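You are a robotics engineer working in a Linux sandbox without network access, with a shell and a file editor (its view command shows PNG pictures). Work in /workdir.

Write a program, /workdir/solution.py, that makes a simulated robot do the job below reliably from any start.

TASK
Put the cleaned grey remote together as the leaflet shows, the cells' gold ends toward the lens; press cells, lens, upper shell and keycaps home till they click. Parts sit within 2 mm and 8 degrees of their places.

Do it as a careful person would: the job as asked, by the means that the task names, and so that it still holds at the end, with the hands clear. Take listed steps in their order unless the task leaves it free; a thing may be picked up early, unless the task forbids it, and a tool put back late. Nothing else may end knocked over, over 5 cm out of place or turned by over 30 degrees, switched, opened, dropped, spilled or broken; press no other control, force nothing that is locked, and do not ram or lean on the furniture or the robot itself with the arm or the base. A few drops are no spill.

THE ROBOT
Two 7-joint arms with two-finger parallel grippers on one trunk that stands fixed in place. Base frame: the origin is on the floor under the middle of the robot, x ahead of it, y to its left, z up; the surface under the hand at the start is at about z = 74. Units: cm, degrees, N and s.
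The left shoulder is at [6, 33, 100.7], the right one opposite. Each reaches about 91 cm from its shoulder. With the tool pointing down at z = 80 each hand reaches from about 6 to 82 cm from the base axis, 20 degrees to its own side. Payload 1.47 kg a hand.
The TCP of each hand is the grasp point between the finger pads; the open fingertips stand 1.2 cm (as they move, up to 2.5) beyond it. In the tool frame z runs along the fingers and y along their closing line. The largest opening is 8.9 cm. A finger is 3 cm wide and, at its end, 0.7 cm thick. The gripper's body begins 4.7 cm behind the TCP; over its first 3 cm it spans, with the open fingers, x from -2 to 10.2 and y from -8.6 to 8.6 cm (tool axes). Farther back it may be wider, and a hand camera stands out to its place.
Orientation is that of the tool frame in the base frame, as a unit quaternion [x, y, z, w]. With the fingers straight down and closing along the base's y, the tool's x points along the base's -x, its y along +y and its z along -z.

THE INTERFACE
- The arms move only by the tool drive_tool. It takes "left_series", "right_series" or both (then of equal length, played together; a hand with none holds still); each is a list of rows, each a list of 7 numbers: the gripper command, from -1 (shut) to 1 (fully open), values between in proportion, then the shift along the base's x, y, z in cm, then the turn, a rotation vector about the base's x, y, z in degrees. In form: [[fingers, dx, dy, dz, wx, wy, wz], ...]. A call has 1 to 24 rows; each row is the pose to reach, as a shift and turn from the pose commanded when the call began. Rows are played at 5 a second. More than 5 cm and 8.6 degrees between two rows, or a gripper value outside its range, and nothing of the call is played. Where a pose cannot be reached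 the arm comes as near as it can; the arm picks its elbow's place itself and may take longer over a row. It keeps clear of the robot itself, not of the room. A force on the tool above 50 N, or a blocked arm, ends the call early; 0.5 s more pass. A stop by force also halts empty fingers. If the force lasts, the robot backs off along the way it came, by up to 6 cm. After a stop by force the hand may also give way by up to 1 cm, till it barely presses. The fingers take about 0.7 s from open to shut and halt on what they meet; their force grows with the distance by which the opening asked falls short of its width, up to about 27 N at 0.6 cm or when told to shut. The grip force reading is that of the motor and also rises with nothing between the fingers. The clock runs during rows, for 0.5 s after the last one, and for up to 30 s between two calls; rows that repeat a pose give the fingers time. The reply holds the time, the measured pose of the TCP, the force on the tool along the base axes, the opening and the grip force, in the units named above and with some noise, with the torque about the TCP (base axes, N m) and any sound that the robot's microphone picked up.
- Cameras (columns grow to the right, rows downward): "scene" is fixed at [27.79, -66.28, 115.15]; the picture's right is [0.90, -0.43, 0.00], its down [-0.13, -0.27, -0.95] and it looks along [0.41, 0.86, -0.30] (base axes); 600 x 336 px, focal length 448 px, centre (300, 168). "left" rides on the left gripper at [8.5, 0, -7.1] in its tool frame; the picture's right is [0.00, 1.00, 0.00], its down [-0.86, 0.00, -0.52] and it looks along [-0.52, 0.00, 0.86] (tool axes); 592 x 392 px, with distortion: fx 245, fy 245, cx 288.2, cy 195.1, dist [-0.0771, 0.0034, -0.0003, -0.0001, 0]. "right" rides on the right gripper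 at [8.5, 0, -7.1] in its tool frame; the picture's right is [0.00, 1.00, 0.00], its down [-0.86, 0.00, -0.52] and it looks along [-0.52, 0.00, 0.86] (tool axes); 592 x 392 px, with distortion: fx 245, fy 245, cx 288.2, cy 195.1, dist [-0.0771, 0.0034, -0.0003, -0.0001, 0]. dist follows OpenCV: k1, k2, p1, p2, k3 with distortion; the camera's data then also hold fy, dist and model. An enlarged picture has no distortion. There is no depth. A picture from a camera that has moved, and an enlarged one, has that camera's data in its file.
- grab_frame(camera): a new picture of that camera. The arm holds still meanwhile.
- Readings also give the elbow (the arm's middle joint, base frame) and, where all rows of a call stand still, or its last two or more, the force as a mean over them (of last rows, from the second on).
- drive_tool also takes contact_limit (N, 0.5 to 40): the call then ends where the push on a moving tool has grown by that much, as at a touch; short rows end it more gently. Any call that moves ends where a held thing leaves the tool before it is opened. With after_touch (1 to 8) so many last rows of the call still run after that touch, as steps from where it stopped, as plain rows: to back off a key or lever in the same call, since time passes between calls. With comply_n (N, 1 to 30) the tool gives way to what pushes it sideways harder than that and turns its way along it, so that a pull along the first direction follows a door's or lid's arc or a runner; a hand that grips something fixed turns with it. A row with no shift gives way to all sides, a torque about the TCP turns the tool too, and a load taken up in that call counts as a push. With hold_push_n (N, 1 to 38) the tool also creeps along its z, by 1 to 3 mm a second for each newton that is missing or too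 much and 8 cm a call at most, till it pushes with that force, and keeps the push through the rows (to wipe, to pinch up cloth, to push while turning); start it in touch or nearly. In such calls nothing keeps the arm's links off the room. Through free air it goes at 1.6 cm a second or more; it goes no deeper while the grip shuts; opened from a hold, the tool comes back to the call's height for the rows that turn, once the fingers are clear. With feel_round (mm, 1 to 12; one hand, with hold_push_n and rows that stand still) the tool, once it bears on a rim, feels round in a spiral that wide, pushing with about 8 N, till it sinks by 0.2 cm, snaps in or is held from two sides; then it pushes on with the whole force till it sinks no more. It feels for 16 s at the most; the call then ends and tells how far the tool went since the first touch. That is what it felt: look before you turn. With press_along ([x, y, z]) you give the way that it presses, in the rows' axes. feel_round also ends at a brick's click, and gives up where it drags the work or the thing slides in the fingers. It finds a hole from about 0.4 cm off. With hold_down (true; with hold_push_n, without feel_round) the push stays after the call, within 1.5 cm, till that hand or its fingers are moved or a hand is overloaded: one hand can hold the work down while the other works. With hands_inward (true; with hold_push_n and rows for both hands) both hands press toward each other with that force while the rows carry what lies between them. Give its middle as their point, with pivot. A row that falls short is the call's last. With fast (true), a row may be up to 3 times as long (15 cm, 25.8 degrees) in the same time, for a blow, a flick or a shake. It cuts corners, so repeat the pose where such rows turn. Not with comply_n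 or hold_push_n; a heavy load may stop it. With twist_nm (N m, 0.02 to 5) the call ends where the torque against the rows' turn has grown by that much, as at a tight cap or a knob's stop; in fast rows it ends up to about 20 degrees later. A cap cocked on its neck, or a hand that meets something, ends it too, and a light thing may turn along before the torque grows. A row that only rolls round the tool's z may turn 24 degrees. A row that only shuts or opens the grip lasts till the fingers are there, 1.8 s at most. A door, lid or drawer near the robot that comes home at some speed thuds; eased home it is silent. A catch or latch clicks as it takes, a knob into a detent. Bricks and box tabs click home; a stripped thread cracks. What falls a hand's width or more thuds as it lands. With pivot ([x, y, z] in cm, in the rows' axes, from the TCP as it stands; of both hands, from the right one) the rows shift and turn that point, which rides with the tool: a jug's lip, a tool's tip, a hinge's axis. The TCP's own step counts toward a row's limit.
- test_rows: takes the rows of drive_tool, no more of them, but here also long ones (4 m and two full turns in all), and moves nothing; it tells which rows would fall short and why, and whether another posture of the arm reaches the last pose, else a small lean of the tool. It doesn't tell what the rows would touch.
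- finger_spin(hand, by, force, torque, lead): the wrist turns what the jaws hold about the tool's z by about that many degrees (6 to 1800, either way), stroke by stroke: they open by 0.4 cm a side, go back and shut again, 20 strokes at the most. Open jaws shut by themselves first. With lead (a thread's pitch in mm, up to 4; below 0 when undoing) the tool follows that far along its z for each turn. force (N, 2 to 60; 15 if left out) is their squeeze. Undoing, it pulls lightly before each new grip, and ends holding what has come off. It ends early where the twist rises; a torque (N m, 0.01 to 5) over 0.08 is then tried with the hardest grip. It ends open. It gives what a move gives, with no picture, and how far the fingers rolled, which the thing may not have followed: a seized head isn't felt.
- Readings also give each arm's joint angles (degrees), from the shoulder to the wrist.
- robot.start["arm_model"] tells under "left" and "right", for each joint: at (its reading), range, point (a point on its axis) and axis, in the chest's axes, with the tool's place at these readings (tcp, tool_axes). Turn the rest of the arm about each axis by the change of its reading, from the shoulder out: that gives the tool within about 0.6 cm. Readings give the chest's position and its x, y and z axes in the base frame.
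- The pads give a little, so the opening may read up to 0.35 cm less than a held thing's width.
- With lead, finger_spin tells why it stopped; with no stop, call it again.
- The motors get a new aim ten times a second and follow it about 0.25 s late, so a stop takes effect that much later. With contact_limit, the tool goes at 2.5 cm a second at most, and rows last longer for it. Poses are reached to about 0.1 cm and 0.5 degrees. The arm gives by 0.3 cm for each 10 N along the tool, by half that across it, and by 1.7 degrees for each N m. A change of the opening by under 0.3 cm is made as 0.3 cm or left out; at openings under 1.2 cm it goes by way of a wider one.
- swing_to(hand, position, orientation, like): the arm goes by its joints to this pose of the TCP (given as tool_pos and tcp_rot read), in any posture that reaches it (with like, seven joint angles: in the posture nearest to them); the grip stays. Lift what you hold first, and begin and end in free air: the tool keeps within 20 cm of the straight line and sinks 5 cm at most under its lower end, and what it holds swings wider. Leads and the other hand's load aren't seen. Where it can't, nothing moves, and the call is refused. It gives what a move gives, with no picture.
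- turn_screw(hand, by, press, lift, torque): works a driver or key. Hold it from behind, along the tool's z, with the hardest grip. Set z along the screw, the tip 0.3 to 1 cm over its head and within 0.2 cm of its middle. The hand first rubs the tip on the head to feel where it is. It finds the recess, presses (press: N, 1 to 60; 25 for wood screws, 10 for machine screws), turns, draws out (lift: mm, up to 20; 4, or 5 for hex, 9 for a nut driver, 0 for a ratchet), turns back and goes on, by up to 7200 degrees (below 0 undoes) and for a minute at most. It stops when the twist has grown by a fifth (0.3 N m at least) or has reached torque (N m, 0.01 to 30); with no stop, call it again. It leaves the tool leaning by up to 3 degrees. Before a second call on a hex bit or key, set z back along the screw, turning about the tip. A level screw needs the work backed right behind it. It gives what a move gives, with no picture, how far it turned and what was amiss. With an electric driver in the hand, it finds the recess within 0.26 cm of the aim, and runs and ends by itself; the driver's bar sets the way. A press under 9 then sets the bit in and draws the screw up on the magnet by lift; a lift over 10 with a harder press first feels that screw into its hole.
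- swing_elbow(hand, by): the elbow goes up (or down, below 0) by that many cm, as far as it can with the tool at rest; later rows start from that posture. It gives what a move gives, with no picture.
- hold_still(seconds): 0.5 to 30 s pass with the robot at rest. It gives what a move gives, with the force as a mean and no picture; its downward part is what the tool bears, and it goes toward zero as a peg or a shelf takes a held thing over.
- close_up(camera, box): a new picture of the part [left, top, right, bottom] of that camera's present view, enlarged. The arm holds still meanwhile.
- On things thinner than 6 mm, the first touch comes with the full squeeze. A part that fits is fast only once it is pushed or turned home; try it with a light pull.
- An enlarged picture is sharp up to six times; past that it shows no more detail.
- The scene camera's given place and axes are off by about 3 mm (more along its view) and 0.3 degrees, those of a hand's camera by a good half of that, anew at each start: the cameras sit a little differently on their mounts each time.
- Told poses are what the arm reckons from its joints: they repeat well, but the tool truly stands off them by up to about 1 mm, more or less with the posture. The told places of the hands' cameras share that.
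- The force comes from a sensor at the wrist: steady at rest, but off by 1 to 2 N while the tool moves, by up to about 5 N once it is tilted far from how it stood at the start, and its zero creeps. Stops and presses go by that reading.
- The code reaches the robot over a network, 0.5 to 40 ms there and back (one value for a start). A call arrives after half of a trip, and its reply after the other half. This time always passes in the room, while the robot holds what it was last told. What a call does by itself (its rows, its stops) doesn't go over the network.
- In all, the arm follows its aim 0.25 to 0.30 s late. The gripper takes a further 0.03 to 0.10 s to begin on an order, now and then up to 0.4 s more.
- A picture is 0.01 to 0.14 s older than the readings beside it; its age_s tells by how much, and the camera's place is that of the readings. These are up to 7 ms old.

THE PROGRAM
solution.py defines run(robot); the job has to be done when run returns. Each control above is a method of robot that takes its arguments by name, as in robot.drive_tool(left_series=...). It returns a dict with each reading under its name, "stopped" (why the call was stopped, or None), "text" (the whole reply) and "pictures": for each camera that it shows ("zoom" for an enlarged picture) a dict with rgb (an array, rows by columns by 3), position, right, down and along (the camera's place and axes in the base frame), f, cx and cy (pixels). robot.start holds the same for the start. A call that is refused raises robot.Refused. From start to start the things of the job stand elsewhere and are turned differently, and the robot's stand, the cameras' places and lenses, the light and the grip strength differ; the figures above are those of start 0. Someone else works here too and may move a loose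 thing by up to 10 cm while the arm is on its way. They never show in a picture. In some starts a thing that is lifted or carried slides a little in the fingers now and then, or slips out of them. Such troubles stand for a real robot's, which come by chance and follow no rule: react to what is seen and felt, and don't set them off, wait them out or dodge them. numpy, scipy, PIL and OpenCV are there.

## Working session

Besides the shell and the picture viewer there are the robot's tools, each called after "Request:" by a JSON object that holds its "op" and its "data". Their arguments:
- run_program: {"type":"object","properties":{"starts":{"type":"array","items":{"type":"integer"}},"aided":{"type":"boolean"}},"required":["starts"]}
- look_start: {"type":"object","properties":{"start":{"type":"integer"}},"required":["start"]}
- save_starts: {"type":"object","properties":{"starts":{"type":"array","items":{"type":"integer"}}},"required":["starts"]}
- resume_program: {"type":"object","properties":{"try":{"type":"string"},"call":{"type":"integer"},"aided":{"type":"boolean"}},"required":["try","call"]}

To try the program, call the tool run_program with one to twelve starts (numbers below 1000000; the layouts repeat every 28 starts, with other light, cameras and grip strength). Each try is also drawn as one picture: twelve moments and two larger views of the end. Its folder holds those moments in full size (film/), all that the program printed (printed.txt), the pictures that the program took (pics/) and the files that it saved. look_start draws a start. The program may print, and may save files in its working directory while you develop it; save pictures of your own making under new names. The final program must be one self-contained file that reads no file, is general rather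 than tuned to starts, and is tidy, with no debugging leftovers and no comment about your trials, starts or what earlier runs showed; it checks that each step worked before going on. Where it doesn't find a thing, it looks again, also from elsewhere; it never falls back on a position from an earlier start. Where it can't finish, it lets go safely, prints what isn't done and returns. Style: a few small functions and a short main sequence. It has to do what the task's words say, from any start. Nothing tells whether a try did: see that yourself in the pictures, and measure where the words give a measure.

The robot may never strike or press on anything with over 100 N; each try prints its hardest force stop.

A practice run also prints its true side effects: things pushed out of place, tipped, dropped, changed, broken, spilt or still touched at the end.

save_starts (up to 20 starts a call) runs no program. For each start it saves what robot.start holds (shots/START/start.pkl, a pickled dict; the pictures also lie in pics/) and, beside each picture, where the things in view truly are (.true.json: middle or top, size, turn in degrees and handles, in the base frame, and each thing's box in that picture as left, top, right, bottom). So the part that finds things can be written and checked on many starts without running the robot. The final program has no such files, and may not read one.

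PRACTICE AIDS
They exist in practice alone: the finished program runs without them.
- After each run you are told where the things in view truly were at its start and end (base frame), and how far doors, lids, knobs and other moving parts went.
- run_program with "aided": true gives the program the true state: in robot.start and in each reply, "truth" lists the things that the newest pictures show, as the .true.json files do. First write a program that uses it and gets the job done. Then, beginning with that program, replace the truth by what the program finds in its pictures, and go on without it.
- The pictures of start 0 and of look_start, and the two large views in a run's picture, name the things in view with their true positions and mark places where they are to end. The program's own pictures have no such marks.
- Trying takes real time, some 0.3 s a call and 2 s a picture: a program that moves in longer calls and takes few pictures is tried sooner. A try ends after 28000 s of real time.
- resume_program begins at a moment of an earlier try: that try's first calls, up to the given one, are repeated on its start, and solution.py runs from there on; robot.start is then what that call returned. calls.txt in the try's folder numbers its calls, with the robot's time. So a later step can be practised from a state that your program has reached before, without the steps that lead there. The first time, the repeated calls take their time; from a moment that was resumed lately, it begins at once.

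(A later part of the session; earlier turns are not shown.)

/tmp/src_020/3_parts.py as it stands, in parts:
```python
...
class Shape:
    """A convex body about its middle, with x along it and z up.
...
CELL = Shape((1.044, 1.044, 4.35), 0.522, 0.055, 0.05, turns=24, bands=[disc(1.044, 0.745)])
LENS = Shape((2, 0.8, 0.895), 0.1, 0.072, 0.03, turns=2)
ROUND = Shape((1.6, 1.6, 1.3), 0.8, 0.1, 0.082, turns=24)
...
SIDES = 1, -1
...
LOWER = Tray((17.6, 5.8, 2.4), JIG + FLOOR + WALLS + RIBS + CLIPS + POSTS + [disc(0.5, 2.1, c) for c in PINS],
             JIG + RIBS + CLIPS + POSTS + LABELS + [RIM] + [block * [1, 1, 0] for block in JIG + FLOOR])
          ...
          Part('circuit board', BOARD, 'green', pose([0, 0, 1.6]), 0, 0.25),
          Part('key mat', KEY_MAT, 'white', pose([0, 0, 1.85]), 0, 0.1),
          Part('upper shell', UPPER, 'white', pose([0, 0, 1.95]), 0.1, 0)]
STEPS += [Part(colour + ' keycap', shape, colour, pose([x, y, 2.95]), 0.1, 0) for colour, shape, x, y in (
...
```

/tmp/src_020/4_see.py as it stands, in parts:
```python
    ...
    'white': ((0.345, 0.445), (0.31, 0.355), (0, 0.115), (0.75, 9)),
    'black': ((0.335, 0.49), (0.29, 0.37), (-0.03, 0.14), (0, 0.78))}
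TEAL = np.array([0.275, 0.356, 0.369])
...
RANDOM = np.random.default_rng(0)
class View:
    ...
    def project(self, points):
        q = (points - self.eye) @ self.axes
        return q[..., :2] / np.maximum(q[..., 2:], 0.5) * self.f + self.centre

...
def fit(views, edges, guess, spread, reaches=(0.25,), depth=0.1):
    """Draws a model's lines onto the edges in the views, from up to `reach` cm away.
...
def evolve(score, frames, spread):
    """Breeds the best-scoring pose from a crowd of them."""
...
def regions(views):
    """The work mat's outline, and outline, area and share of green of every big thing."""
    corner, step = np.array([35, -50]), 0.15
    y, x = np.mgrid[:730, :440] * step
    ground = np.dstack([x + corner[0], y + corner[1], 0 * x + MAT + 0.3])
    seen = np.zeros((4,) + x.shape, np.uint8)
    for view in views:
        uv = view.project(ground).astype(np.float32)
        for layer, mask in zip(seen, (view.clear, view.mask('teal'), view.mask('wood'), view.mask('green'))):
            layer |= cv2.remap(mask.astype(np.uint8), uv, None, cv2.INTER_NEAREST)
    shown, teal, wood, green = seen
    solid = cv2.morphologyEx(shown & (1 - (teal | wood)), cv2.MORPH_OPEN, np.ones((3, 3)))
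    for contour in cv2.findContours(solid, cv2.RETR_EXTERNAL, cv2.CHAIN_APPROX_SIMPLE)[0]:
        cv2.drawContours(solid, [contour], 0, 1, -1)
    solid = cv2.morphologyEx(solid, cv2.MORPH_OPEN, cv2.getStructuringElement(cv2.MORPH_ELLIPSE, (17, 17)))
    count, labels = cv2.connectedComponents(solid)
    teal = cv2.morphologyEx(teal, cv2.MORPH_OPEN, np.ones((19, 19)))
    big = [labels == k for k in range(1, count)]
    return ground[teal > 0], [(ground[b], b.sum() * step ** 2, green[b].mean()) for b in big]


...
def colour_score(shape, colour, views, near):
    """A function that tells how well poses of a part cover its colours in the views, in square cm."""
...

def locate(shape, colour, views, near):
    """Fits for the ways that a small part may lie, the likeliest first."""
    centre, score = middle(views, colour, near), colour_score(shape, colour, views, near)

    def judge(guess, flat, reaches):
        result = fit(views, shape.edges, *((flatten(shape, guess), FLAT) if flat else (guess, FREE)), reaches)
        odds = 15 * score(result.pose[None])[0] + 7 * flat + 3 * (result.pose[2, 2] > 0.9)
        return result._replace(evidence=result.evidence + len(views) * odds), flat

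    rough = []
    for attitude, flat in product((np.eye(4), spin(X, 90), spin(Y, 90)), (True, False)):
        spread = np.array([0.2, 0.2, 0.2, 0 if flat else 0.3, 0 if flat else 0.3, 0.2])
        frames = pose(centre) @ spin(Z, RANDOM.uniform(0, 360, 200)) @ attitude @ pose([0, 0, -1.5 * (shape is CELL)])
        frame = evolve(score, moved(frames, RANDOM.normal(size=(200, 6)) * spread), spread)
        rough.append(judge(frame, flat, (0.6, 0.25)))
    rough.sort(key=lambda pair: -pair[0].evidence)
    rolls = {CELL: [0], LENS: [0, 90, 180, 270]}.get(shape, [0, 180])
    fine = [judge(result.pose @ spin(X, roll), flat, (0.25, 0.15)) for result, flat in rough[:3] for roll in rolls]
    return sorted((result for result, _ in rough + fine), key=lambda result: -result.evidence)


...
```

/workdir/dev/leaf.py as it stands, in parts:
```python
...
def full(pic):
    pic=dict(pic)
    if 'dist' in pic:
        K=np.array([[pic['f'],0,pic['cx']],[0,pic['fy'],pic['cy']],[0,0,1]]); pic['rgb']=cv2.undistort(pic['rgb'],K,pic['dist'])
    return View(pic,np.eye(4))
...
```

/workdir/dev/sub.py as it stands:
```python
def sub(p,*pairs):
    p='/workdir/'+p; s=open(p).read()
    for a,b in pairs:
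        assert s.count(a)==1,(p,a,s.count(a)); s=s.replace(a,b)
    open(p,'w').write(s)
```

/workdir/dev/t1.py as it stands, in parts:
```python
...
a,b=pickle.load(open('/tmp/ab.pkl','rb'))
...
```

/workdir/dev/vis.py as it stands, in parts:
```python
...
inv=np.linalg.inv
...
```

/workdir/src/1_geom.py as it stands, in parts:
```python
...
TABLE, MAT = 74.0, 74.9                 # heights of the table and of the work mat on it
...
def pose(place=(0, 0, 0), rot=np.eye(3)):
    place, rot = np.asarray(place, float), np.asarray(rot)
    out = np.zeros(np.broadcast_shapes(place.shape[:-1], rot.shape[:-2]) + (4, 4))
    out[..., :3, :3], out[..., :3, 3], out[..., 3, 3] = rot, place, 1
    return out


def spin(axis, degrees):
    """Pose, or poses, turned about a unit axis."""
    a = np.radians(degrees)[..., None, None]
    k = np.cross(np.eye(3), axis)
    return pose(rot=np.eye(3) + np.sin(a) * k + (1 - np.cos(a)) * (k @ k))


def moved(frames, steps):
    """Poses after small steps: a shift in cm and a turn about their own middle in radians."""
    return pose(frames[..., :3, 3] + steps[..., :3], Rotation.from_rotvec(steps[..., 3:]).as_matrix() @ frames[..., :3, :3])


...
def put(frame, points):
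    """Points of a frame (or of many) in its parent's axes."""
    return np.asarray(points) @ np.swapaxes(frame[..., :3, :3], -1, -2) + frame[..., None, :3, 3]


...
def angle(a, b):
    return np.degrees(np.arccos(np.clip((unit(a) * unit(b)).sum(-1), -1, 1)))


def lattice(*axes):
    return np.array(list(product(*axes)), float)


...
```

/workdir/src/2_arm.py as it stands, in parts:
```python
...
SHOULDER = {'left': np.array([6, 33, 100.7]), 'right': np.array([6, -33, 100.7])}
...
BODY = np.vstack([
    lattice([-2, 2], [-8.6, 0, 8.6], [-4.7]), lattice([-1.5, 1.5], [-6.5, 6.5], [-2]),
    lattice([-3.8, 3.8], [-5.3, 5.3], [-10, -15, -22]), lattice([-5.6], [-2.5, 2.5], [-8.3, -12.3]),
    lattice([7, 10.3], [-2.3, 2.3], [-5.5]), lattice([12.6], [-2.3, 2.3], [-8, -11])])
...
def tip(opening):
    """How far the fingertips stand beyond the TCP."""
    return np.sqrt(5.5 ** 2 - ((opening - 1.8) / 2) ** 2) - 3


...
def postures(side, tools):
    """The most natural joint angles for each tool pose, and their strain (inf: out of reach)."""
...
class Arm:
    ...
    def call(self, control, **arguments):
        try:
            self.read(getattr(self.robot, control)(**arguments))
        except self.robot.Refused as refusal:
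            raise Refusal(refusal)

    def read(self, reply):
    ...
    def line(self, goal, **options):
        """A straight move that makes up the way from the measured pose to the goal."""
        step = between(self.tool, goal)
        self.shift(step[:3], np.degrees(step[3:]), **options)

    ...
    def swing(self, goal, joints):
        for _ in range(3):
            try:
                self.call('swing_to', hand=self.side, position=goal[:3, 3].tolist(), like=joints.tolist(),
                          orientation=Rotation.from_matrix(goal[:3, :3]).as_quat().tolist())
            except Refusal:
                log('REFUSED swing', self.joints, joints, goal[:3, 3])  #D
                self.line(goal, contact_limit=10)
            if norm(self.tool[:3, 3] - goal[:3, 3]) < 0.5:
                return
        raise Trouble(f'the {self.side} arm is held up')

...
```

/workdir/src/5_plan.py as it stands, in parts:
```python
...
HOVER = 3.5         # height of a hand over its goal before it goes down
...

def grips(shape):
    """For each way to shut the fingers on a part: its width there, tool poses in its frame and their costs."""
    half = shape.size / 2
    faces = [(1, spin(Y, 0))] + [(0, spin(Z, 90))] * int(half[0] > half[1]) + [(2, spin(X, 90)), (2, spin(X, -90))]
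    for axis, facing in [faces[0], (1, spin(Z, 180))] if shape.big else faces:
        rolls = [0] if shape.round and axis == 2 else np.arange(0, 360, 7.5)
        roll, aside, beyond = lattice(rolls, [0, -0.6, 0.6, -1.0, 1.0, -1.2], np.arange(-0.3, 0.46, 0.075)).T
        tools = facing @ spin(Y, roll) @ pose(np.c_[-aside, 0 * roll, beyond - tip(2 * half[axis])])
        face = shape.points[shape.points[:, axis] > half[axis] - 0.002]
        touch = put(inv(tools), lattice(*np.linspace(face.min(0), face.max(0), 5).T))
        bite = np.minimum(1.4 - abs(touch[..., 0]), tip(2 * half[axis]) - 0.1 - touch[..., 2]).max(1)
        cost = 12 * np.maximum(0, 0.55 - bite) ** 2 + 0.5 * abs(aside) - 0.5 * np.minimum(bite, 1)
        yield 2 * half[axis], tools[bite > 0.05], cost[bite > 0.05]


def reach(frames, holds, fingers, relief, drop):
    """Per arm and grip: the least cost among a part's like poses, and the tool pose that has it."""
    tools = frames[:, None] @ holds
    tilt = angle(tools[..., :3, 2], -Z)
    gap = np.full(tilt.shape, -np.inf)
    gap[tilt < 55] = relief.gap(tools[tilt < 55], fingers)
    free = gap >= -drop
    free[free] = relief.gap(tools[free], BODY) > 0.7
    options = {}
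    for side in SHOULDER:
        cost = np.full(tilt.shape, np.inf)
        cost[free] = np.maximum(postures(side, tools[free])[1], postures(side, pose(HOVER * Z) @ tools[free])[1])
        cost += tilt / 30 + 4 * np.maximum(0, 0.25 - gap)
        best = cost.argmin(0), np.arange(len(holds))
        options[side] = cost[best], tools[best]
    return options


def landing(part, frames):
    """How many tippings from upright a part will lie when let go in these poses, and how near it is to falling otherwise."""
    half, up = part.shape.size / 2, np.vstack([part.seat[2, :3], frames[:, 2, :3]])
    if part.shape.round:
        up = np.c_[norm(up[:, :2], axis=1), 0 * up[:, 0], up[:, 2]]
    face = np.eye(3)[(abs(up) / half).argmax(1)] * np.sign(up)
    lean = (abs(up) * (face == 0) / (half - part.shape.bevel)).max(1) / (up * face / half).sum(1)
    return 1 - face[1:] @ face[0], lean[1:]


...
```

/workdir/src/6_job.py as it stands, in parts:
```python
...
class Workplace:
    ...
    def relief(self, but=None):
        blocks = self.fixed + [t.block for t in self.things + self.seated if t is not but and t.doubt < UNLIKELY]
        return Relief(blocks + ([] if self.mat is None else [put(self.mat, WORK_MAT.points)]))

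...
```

```bash
cd /workdir && cp -r src /tmp/src_021 && python3 - <<'E'
exec(open('dev/sub.py').read())
sub('src/2_arm.py',
('''                self.line(goal, contact_limit=10)
''','''                self.line(goal, contact_limit=10)
            self.call('hold_still', seconds=0.5)        # the arm creeps on for a moment
'''))
sub('src/3_parts.py',("KEY_MAT, 'white'","KEY_MAT, 'cream'"),("UPPER, 'white'","UPPER, 'grey'"))
sub('src/4_see.py',
("""    'black': (""","""    'cream': ((0.345, 0.445), (0.31, 0.365), (0.068, 0.125), (0.5, 9)),
    'grey': ((0.345, 0.445), (0.31, 0.355), (0.015, 0.066), (0.75, 9)),
    'black': ("""),
('''    """The work mat's outline, and outline, area and share of green of every big thing."""
''','''    """The work mat's outline, and for every big thing its outline, its area and the area of each of its colours."""
'''),
('''    seen = np.zeros((4,) + x.shape, np.uint8)
    for view in views:
        uv = view.project(ground).astype(np.float32)
        for layer, mask in zip(seen, (view.clear, view.mask('teal'), view.mask('wood'), view.mask('green'))):
            layer |= cv2.remap(mask.astype(np.uint8), uv, None, cv2.INTER_NEAREST)
    shown, teal, wood, green = seen
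    solid = cv2.morphologyEx(shown & (1 - (teal | wood)), cv2.MORPH_OPEN, np.ones((3, 3)))
''','''    seen = {colour: np.zeros(x.shape, np.uint8) for colour in ('any', 'teal', 'wood', 'green', 'cream', 'grey')}
    for view in views:
        uv = view.project(ground).astype(np.float32)
        for colour, layer in seen.items():
            layer |= cv2.remap(view.clear if colour == 'any' else np.uint8(view.mask(colour)), uv, None, cv2.INTER_NEAREST)
    solid = cv2.morphologyEx(seen['any'] & (1 - (seen['teal'] | seen['wood'])), cv2.MORPH_OPEN, np.ones((3, 3)))
'''),
('''    teal = cv2.morphologyEx(teal, cv2.MORPH_OPEN, np.ones((19, 19)))
    big = [labels == k for k in range(1, count)]
    return ground[teal > 0], [(ground[b], b.sum() * step ** 2, green[b].mean()) for b in big]
''','''    mat = cv2.morphologyEx(seen['teal'], cv2.MORPH_OPEN, np.ones((19, 19)))
    return ground[mat > 0], [(ground[labels == k], {c: seen[c][labels == k].sum() * step ** 2 for c in seen}) for k in range(1, count)]
'''),
("for every big thing its outline, its area and the area of each of its colours","for every big thing its outline and the area of each colour on it"),
('''def locate(shape, colour, views, near):
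    """Fits for the ways that a small part may lie, the likeliest first."""
''','''def locate_big(shape, colour, views, guess):
    """Fits for a big part either way round, near a guess or else wherever its colour shows."""
    def both_ways(frame):
        fits = [fit(views, shape.edges, frame @ spin(Z, turn), [0.4] * 3 + [3] * 3, (0.45, 0.2)) for turn in (0, 180)]
        return sorted(fits, key=lambda result: -result.evidence)

    options = [both_ways(guess)]
    if options[0][0].share < 0.65 and shape is not LOWER:
        score, spread = colour_score(shape, colour, views, guess[:3, 3]), np.array([1, 1, 0.5, 0.2, 0.1, 0.1])
        start = pose([*guess[:2, 3], MAT + 1.2], guess[:3, :3])
        options += [both_ways(evolve(score, moved(start, 3 * spread * RANDOM.normal(size=(500, 6))), spread)) for _ in range(4)]
    return both_ways(max(options, key=lambda fits: fits[0].evidence)[0].pose)


def locate(shape, colour, views, near, guess=None):
    """Fits for the ways that a small part may lie, the likeliest first."""
'''),
('''    rough = []
''','''    rough = [] if guess is None else [judge(guess, False, (0.6, 0.25))]
'''),
('''    rolls = {CELL: [0], LENS: [0, 90, 180, 270]}.get(shape, [0, 180])
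    fine = [judge(result.pose @ spin(X, roll), flat, (0.25, 0.15)) for result, flat in rough[:3] for roll in rolls]
''','''    rolls = pose(GOLD_END) @ spin(X, [0, 180]) @ pose(-GOLD_END) if shape is CELL else spin(X, range(0, 360, 90 if shape is LENS else 180))
    fine = [judge(result.pose @ roll, flat, (0.25, 0.15)) for result, flat in rough[:3] for roll in rolls]
'''),
("pose([0, 0, -1.5 * (shape is CELL)])","pose(-GOLD_END * (shape is CELL))"))
sub('src/3_parts.py',("LENS = Shape(","GOLD_END = 1.46 * Z\nLENS = Shape("))

s=open('src/5_plan.py').read()
a=s.index('def grips(shape):'); b=s.index('def landing(')
s=s[:a]+'''def grips(shape):
    """For each way to shut the fingers on a part: its width there, tool poses in its frame and their costs."""
    facings = spin(X, [0, 90, -90]).tolist() + [spin(Z, 90)] * int(shape.size[0] > shape.size[1])
    if shape.big:       # a thin plate that leans on something can only be gripped askew
        skews = (0, -12, 12, -24, 24) if shape.size[2] < 0.5 else (0,)
        facings = [spin(Z, turn) @ spin(X, skew) for turn in (0, 180) for skew in skews]
    for facing in np.array(facings):
        across = shape.points @ facing[:3, 1]
        width, face = 2 * across.max(), shape.points[across > across.max() - 0.002]
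        touch = lattice(*np.linspace(face.min(0), face.max(0), 5).T)
        deeper = abs(touch.mean(0) @ facing[:3, 2]) * shape.big
        rolls = [0] if shape.round and abs(facing[2, 1]) > 0.9 else np.arange(0, 360, 7.5)
        asides = [0, -0.6, 0.6, -1.0, 1.0, -1.2] if not shape.big else [0, -1.5, 1.5, -3, 3]
        roll, aside, beyond = lattice(rolls, asides, np.arange(-0.3, 0.46, 0.075)).T
        tools = facing @ spin(Y, roll) @ pose(np.c_[-aside, 0 * roll, beyond + deeper - tip(width)])
        pads = np.array([put(inv(tools), touch * (s if shape.big else 1)) for s in SIDES])
        bite = np.minimum(1.4 - abs(pads[..., 0]), tip(width) - 0.1 - pads[..., 2]).max(2).min(0)
        if shape.big:
            bite = np.minimum(beyond + np.ptp(face[:, 2]) / 2 - 0.1, 1) * (abs(roll - 180) < 40)
        cost = 12 * np.maximum(0, 0.55 - bite) ** 2 + 0.5 * abs(aside) - 0.5 * np.minimum(bite, 1) + 3 * deeper
        yield width, tools[bite > 0.05], cost[bite > 0.05]


def reach(frames, holds, fingers, relief, drop, whim):
    """Per arm and grip: the least cost among a part's like poses, and the tool pose that has it."""
    tools = frames[:, None] @ holds
    tilt = angle(tools[..., :3, 2], -Z)
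    gap = np.full(tilt.shape, -np.inf)
    gap[tilt < 55] = relief.gap(tools[tilt < 55], fingers)
    free = gap >= -drop
    free[free] = relief.gap(tools[free], BODY) > 0.7
    tight = np.clip(np.minimum(gap[free], 0) - relief.gap(tools[free], fingers + 0.18 * np.sign(fingers) * [1, 1, 0]), 0, 0.5)
    costs = tilt[free] / 30 + 4 * np.maximum(0, 0.25 - gap[free]) + 3 * tight
    costs += ((tools[free] - frames[0])[:, :3, 1:] * whim * RANDOM.normal(size=(3, 3))).sum((1, 2))
    options = {}
    for side in SHOULDER:
        cost = np.full(tilt.shape, np.inf)
        cost[free] = costs + np.maximum(postures(side, tools[free])[1], postures(side, pose(HOVER * Z) @ tools[free])[1])
        best = cost.argmin(0), np.arange(len(holds))
        options[side] = cost[best], tools[best]
    return options


'''+s[b:]
open('src/5_plan.py','w').write(s)
E
cat /tmp/t1.py; sed -n '/^def landing/,$p' src/5_plan.py | head -5
```

```text
exec(open('/workdir/dev/off.py').read())
for side in SHOULDER:
  for x,tilt in [(50, 12), (59, 23), (69, 33)]:
    for y in np.array([33,11])*np.sign(SHOULDER[side][1]):
        T=np.array([pose([x,y,106]+d)@spin(Y,-tilt)@DOWN@pose(-CAMERA) for d in lattice(*[[-1.5,1.5]]*3)])
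        print(side,x,y,postures(side,T)[1].max().round(2))
for x0,y0 in ((57,5),(67,15),(67,-5)):
    R=pose([x0,y0,MAT]); mat=put(pose([x0,y0,74.45])@spin(Z,90),WORK_MAT.points)
    base=[mat]+[put(R,b) for b in LOWER_BLOCKS]+[lattice([x0+14.2+k*0.56,x0+30],[-70,70],[75+k]) for k in range(26)]
    seated=[]
    for part in STEPS:
        sh=part.shape
        if sh.big: fr=pose([x0,y0+18,MAT+(0.75 if sh is UPPER else .7+sh.size[2]/2)])
        else: fr=pose([x0+5,y0-20,MAT+(sh.size[2] if sh is not CELL else 1.05)/2])@spin(Z,RANDOM.uniform(0,360))@pose(rot=part.seat[:3,:3])
        rel=Relief(base+seated); t0=time.time()
        try:
            m=plan(part,fr,R@part.seat,rel,'right',0)
            top=np.r_[(R@part.seat)[:2,3], put(R@part.seat, part.shape.points)[:, 2].max()]
            c,tl=pressing(m.side,top,np.eye(3),rel)
            print(x0,y0,part.name,m.side,f'{m.cost:.1f}',m.width,m.direct,inv(m.grip)[:3,3],'tilts %.0f %.0f'%(angle(m.pick[:3,2],-Z),angle(m.place[:3,2],-Z)),'tips %.2f'%(put(m.place,finger_points(m.width,0))[:,2].min()-MAT),'%.1fs'%(time.time()-t0),'press %.1f tilt %.0f'%(c.min(),angle(tl[c.argmin(),:3,2],-Z)))
        except Trouble as e: print(part.name,e)
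        seated.append(put(R@part.seat,sh.points))
def landing(part, frames):
    """How many tippings from upright a part will lie when let go in these poses, and how near it is to falling otherwise."""
    half, up = part.shape.size / 2, np.vstack([part.seat[2, :3], frames[:, 2, :3]])
    if part.shape.round:
        up = np.c_[norm(up[:, :2], axis=1), 0 * up[:, 0], up[:, 2]]
```

```bash
cd /workdir && wc -l src/*.py dev/*.py && cat build.sh && cat src/1_geom.py src/2_arm.py
```

```text
   111 src/1_geom.py
   187 src/2_arm.py
   107 src/3_parts.py
   291 src/4_see.py
   182 src/5_plan.py
   429 src/6_job.py
    46 dev/ba.py
    14 dev/data.py
    76 dev/exp_base.py
    61 dev/hook.py
    36 dev/kin.py
    16 dev/kin0.py
    16 dev/leaf.py
    42 dev/off.py
    69 dev/probe2.py
    45 dev/probe_base.py
    17 dev/replay.py
    25 dev/sets.py
     6 dev/sub.py
    20 dev/sv.py
    23 dev/t1.py
    21 dev/t2.py
    28 dev/tri.py
    64 dev/vis.py
  1932 total
#!/bin/bash
cd /workdir
if [ "$1" = final ]; then cat src/*.py | grep -v '#D$' > solution.py; else cat src/*.py dev/hook.py $1 > solution.py; fi
python3 -m py_compile solution.py && wc -l solution.py
"""Puts the remote together: cells, lens, board, key mat, upper shell, keycaps.

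Lengths are in cm and angles in degrees. A pose is a 4x4 matrix in the base frame.
"""
from collections import namedtuple
from copy import copy
from itertools import product

import cv2
import numpy as np
from numpy.linalg import inv, norm
from scipy.linalg import block_diag
from scipy.ndimage import gaussian_filter1d
from scipy.spatial import ConvexHull
from scipy.spatial.transform import Rotation

X, Y, Z = np.eye(3)
TABLE, MAT = 74.0, 74.9                 # heights of the table and of the work mat on it
SUPPORT = 0.7                           # height of the blocks under the circuit board and the key mat


class Trouble(Exception):
    """A step that did not work out."""


class Refusal(Trouble):
    """A move that the robot would not make."""


class Lost(Exception):
    """A part that cannot be found or fitted."""


# ---------------------------------------------------------------- geometry

def pose(place=(0, 0, 0), rot=np.eye(3)):
    place, rot = np.asarray(place, float), np.asarray(rot)
    out = np.zeros(np.broadcast_shapes(place.shape[:-1], rot.shape[:-2]) + (4, 4))
    out[..., :3, :3], out[..., :3, 3], out[..., 3, 3] = rot, place, 1
    return out


def spin(axis, degrees):
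    """Pose, or poses, turned about a unit axis."""
    a = np.radians(degrees)[..., None, None]
    k = np.cross(np.eye(3), axis)
    return pose(rot=np.eye(3) + np.sin(a) * k + (1 - np.cos(a)) * (k @ k))


def moved(frames, steps):
    """Poses after small steps: a shift in cm and a turn about their own middle in radians."""
    return pose(frames[..., :3, 3] + steps[..., :3], Rotation.from_rotvec(steps[..., 3:]).as_matrix() @ frames[..., :3, :3])


def between(a, b):
    """The step that leads from pose a to pose b."""
    return np.r_[b[:3, 3] - a[:3, 3], Rotation.from_matrix(b[:3, :3] @ a[:3, :3].T).as_rotvec()]


def put(frame, points):
    """Points of a frame (or of many) in its parent's axes."""
    return np.asarray(points) @ np.swapaxes(frame[..., :3, :3], -1, -2) + frame[..., None, :3, 3]


def unit(v):
    return v / (norm(v, axis=-1, keepdims=True) + 1e-12)


def angle(a, b):
    return np.degrees(np.arccos(np.clip((unit(a) * unit(b)).sum(-1), -1, 1)))


def lattice(*axes):
    return np.array(list(product(*axes)), float)


def ring(length, width, radius, z, centre=(0, 0)):
    """Level rectangle with round corners, counter-clockwise."""
    a = np.radians(np.linspace(0, 90, 9) + np.arange(0, 360, 90)[:, None])
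    corner = np.array([[1, 1], [-1, 1], [-1, -1], [1, -1]]) * [length / 2 - radius, width / 2 - radius]
    xy = corner[:, None] + radius * np.stack([np.cos(a), np.sin(a)], -1) + centre
    return np.c_[xy.reshape(-1, 2), np.full(36, z)]


def disc(diameter, z, centre=(0, 0)):
    return ring(diameter, diameter, diameter / 2, z, centre)


def fill(image, points, value):
    """Paints the convex hull of the points, given in pixels."""
    hull = cv2.convexHull(np.round(np.clip(points, -1e5, 1e5) * 16).astype(np.int32))
    cv2.fillConvexPoly(image, hull, value, cv2.LINE_8, 4)


class Relief:
    """The height of convex blocks over a level ground."""
    CORNER, CELL = np.array([-12, -75]), 0.05

    def __init__(self, blocks, ground=TABLE):
        self.height = np.full((3000, 2500), ground, np.float32)
        for block in sorted(blocks, key=lambda b: b[:, 2].max()):
            fill(self.height, (block[:, :2] - self.CORNER) / self.CELL, float(block[:, 2].max()))

    def at(self, points):
        i = np.clip(((points[..., :2] - self.CORNER) / self.CELL + 0.5).astype(int), 0, [2499, 2999])
        return self.height[i[..., 1], i[..., 0]]

    def gap(self, frames, points):
        """How high the points of each frame keep above it all."""
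        batches = (put(some, points) for some in np.array_split(frames, len(frames) // 1000 + 1))
        return np.concatenate([(p[..., 2] - self.at(p)).min(-1) for p in batches])


# ---------------------------------------------------------------- arms and hands

SHOULDER = {'left': np.array([6, 33, 100.7]), 'right': np.array([6, -33, 100.7])}
MIRROR = {'left': np.array([-1, 1, -1, 1, -1, 1, -1]), 'right': np.ones(7)}
UPPER_ARM, FOREARM, WRIST = np.array([[5.25, 0, 29.3], [-7.75, 0, 34.25], [-7.6, 0, 24.68]])
JOINT_LOW = np.array([-175, -116, -175, 23, -175, -95, -175])
JOINT_HIGH = np.array([175, 118, 175, 181, 175, 178, 175])
DOWN = spin(X, 180)                     # fingers down, camera on the far side
CAMERA = np.array([8.5, 0, -7.1])       # in the tool frame, as is BODY
BODY = np.vstack([
    lattice([-2, 2], [-8.6, 0, 8.6], [-4.7]), lattice([-1.5, 1.5], [-6.5, 6.5], [-2]),
    lattice([-3.8, 3.8], [-5.3, 5.3], [-10, -15, -22]), lattice([-5.6], [-2.5, 2.5], [-8.3, -12.3]),
    lattice([7, 10.3], [-2.3, 2.3], [-5.5]), lattice([12.6], [-2.3, 2.3], [-8, -11])])
WIDE = 8.88


def tip(opening):
    """How far the fingertips stand beyond the TCP."""
    return np.sqrt(5.5 ** 2 - ((opening - 1.8) / 2) ** 2) - 3


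def finger_blocks(opening):
    """Corners of the convex pieces of both fingers: pads, plates, ribs and links."""
    y, z = opening / 2, tip(opening)
    pad = lattice([-1.4, 1.4], [y, y + 0.2], [z - 3.7, z - 0.1])
    plate = lattice([-1.5, 1.5], [y + 0.2, y + 0.7], [z - 3.8, z])
    rib = lattice([-0.75, 0.75], [y + 0.7, y + 1.4], [z - 3.8, z - 1])
    link = np.r_[lattice([-1.6, 1.6], [y, y + 2.3], [z - 3.4]), lattice([-2, 2], [0.7 * y, y + 5], [-4.7])]
    return [block * [1, s, 1] for block in (pad, plate, rib, link) for s in (1, -1)]


def finger_points(width, slack):
    """Points on the fingers' lower side as they shut on a width from `slack` farther out each."""
    y, z = width / 2, tip(width)
    edge = [(x, z) for x in np.linspace(0.09, 1.35, 8)] + [(1.46, z - 0.04)]
    edge += [(1.5, z - h) for h in (0.2, 0.5, 0.9, 1.3, 1.8, 2.5, 3.8)]
    points = [(x, y + t, h) for x, h in edge for t in np.linspace(0.12, 0.7 + slack, 4)]
    points += list(product((0, 0.38, 0.75), y + slack + np.array([0.9, 1.15, 1.38]), [z - 1]))
    points += list(product([1.6], [y + 0.3, y + 2.3], [z - 3.5]))
    return np.vstack([np.array(points) * [a, b, 1] for a in (1, -1) for b in (1, -1)])


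def finger_edges(view, frame):
    """The outline of the pads and fingertips as the hand's camera sees it."""
    lines = [(-1.4, 0, -0.3), (-1.4, 0, -1.8)], [(-1.2, 0, -0.1), (1.2, 0, -0.1)], [(1.46, 0.27, -0.04), (1.46, 0.62, -0.04)]
    lines = (np.array(lines) + [0, view.opening / 2, tip(view.opening)])
    start, end = np.r_[lines, lines * [1, -1, 1]].transpose(1, 0, 2)
    return np.linspace(start, end, 25).reshape(-1, 3), np.tile(unit(end - start), (25, 1))


def tool_at(side, joints):
    """Tool poses for rows of joint angles."""
    q = (joints * MIRROR[side]).T
    elbow = pose(SHOULDER[side]) @ spin(Z, q[0]) @ spin(Y, q[1]) @ spin(Z, q[2]) @ pose(UPPER_ARM)
    wrist = elbow @ spin(Y, q[3]) @ pose(FOREARM) @ spin(Z, q[4]) @ spin(Y, q[5])
    return wrist @ pose(WRIST) @ spin(Z, q[6] + 180)


def postures(side, tools):
    """The most natural joint angles for each tool pose, and their strain (inf: out of reach)."""
    def direction(v):
        return np.degrees(np.arctan2(v[..., 0], v[..., 2]))

    flange = tools[:, None] @ spin(Z, 180)
    t = np.einsum('nji,nj->ni', flange[:, 0, :3, :3], tools[:, :3, 3] - SHOULDER[side])[:, None]
    q5 = np.array([0, -20, 20, -45, 45.]) + np.zeros((len(tools), 1))
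    arm = np.zeros(q5.shape + (3,))
    a, b = norm(UPPER_ARM), norm(FOREARM)
    for _ in range(5):
        y = -np.sin(np.radians(q5)) * arm[..., 0]
        square = t[..., 0] ** 2 + t[..., 1] ** 2 - y ** 2
        x = -np.sqrt(np.maximum(square, 0))
        span = np.stack([x, y, t[..., 2] + 0 * x], -1) - WRIST
        bend = np.degrees(np.arccos(np.clip(((span ** 2).sum(-1) - a * a - b * b) / (2 * a * b), -1, 1)))
        q4 = direction(UPPER_ARM) - direction(FOREARM) + bend
        arm = spin(Y, -q4)[..., :3, :3] @ UPPER_ARM + FOREARM
    q7 = np.degrees(np.arctan2(y, x) - np.arctan2(t[..., 1], t[..., 0]))
    q6 = np.degrees(np.arctan2(np.cos(np.radians(q5)) * arm[..., 0], arm[..., 2])) - direction(span)
    r = flange @ spin(Z, -q7) @ spin(Y, -q6) @ spin(Z, -q5) @ spin(Y, -q4)
    lean = np.where(r[..., 2, 0] > 0, -1, 1)
    q1, q2, q3 = np.degrees([np.arctan2(lean * r[..., 1, 2], lean * r[..., 0, 2]),
                             lean * np.arccos(np.clip(r[..., 2, 2], -1, 1)),
                             np.arctan2(lean * r[..., 2, 1], -lean * r[..., 2, 0])])
    q = (np.stack([q1, q2, q3, q4, q5, q6, q7], -1) * MIRROR[side] + 180) % 360 - 180
    room = np.minimum(q - JOINT_LOW, JOINT_HIGH - q).min(-1)
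    wrist = tools[:, None, 2, 3] - (flange @ spin(Z, -q7))[..., 2, :3] @ WRIST
    strain = (abs(q3) + abs(q5)) / 60 + abs(q[..., 6]) / 300 + np.maximum(0, 35 - room) / 12
    strain += np.maximum(0, 12 - abs(q[..., 5])) / 12
    strain[(room < 14) | (square < 1) | (abs(q3) > 70) | (wrist < TABLE + 7)] = np.inf
    best = np.arange(len(q)), strain.argmin(1)
    return q[best], strain[best]


def heading(side, point):
    """Direction from a shoulder to a point, seen from above."""
    d = point - SHOULDER[side]
    return np.degrees(np.arctan2(d[..., 1], d[..., 0]))


class Arm:
    def __init__(self, robot, side):
        self.robot, self.side = robot, side
        self.camera = CAMERA            # until it is gauged
        self.gain = np.full(3, 1 / 220, np.float32)
        self.load = None                # the move whose part is in the fingers
        self.clicked = False
        self.read(robot.start)
        self.home = self.tool
        self.command = min(1.0, self.opening / WIDE * 2 - 1)

    def call(self, control, **arguments):
        try:
            self.read(getattr(self.robot, control)(**arguments))
        except self.robot.Refused as refusal:
            raise Refusal(refusal)

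    def read(self, reply):
        side = self.side
        self.tool = pose(reply[side + '_tool_pos'], Rotation.from_quat(reply[side + '_tcp_rot']).as_matrix())
        self.joints = np.array(reply[side + '_joint angles'])
        self.force = np.array(reply[side + '_contact_force'])
        self.opening = reply[side + '_opening']
        self.stopped = reply.get('stopped')
        self.clicked |= any(word in str(reply.get('heard')) for word in ('snap', 'click'))
        if self.load and self.opening < self.load.width - 0.45:
            self.unload()
            raise Trouble('it slipped out of the fingers')

    @property
    def held(self):
        return self.tool @ inv(self.load.grip)

    def unload(self):
        self.load.thing.forget(self.held)
        self.load = None

    def shift(self, by, turn=(0, 0, 0), step=3.0, rest=0, **options):
        """A straight move from the commanded pose."""
        n = int(np.clip(np.ceil(max(norm(by) / step, norm(turn) / 7)), 1, 24 - rest))
        rows = [[self.command, *(np.r_[by, turn] * min(k / n, 1)).tolist()] for k in range(1, n + rest + 1)]
        self.call('drive_tool', **{self.side + '_series': rows}, **options)

    def line(self, goal, **options):
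        """A straight move that makes up the way from the measured pose to the goal."""
        step = between(self.tool, goal)
        self.shift(step[:3], np.degrees(step[3:]), **options)

    def settle(self, goal, within=0.05):
        """Goes to a pose in free air, and again while friction in the joints leaves the hand beside it."""
        for _ in range(4):
            self.line(goal, step=1.5)
            if norm((self.tool - goal)[:2, 3]) < within:
                return

    def grip(self, opening):
        command = float(np.clip(opening / WIDE * 2 - 1, -1, 1))
        if command != self.command:
            self.command = command
            self.shift([0, 0, 0], rest=1)

    def swing(self, goal, joints):
        for _ in range(3):
            try:
                self.call('swing_to', hand=self.side, position=goal[:3, 3].tolist(), like=joints.tolist(),
                          orientation=Rotation.from_matrix(goal[:3, :3]).as_quat().tolist())
            except Refusal:
                log('REFUSED swing', self.joints, joints, goal[:3, 3])  #D
                self.line(goal, contact_limit=10)
            self.call('hold_still', seconds=0.5)        # the arm creeps on for a moment
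            if norm(self.tool[:3, 3] - goal[:3, 3]) < 0.5:
                return
        raise Trouble(f'the {self.side} arm is held up')

    def snap(self, point, span):
        """A close-up of a point that takes in `span` cm above and below it."""
        x, y, z = put(inv(self.tool), [point])[0] - self.camera
        depth = -0.517 * x + 0.856 * z
        uv = np.array([y, -0.856 * x - 0.517 * z]) / depth
        lens = self.robot.start['pictures'][self.side]
        size = np.array(lens['rgb'].shape[1::-1])
        half = size / 2 * np.clip(2 * lens['f'] * span / depth * np.sqrt(1 + uv @ uv) / size[1], 1 / 6, 0.97)
        middle = [lens['cx'], lens['cy']] + lens['f'] * uv * (1 + lens.get('dist', [0])[0] * uv @ uv)
        middle = np.clip(middle, half + 0.1, size - half - 0.1)
        reply = self.robot.close_up(camera=self.side, box=[*(middle - half).tolist(), *(middle + half).tolist()])
        return View(reply['pictures']['zoom'], self, point)
```

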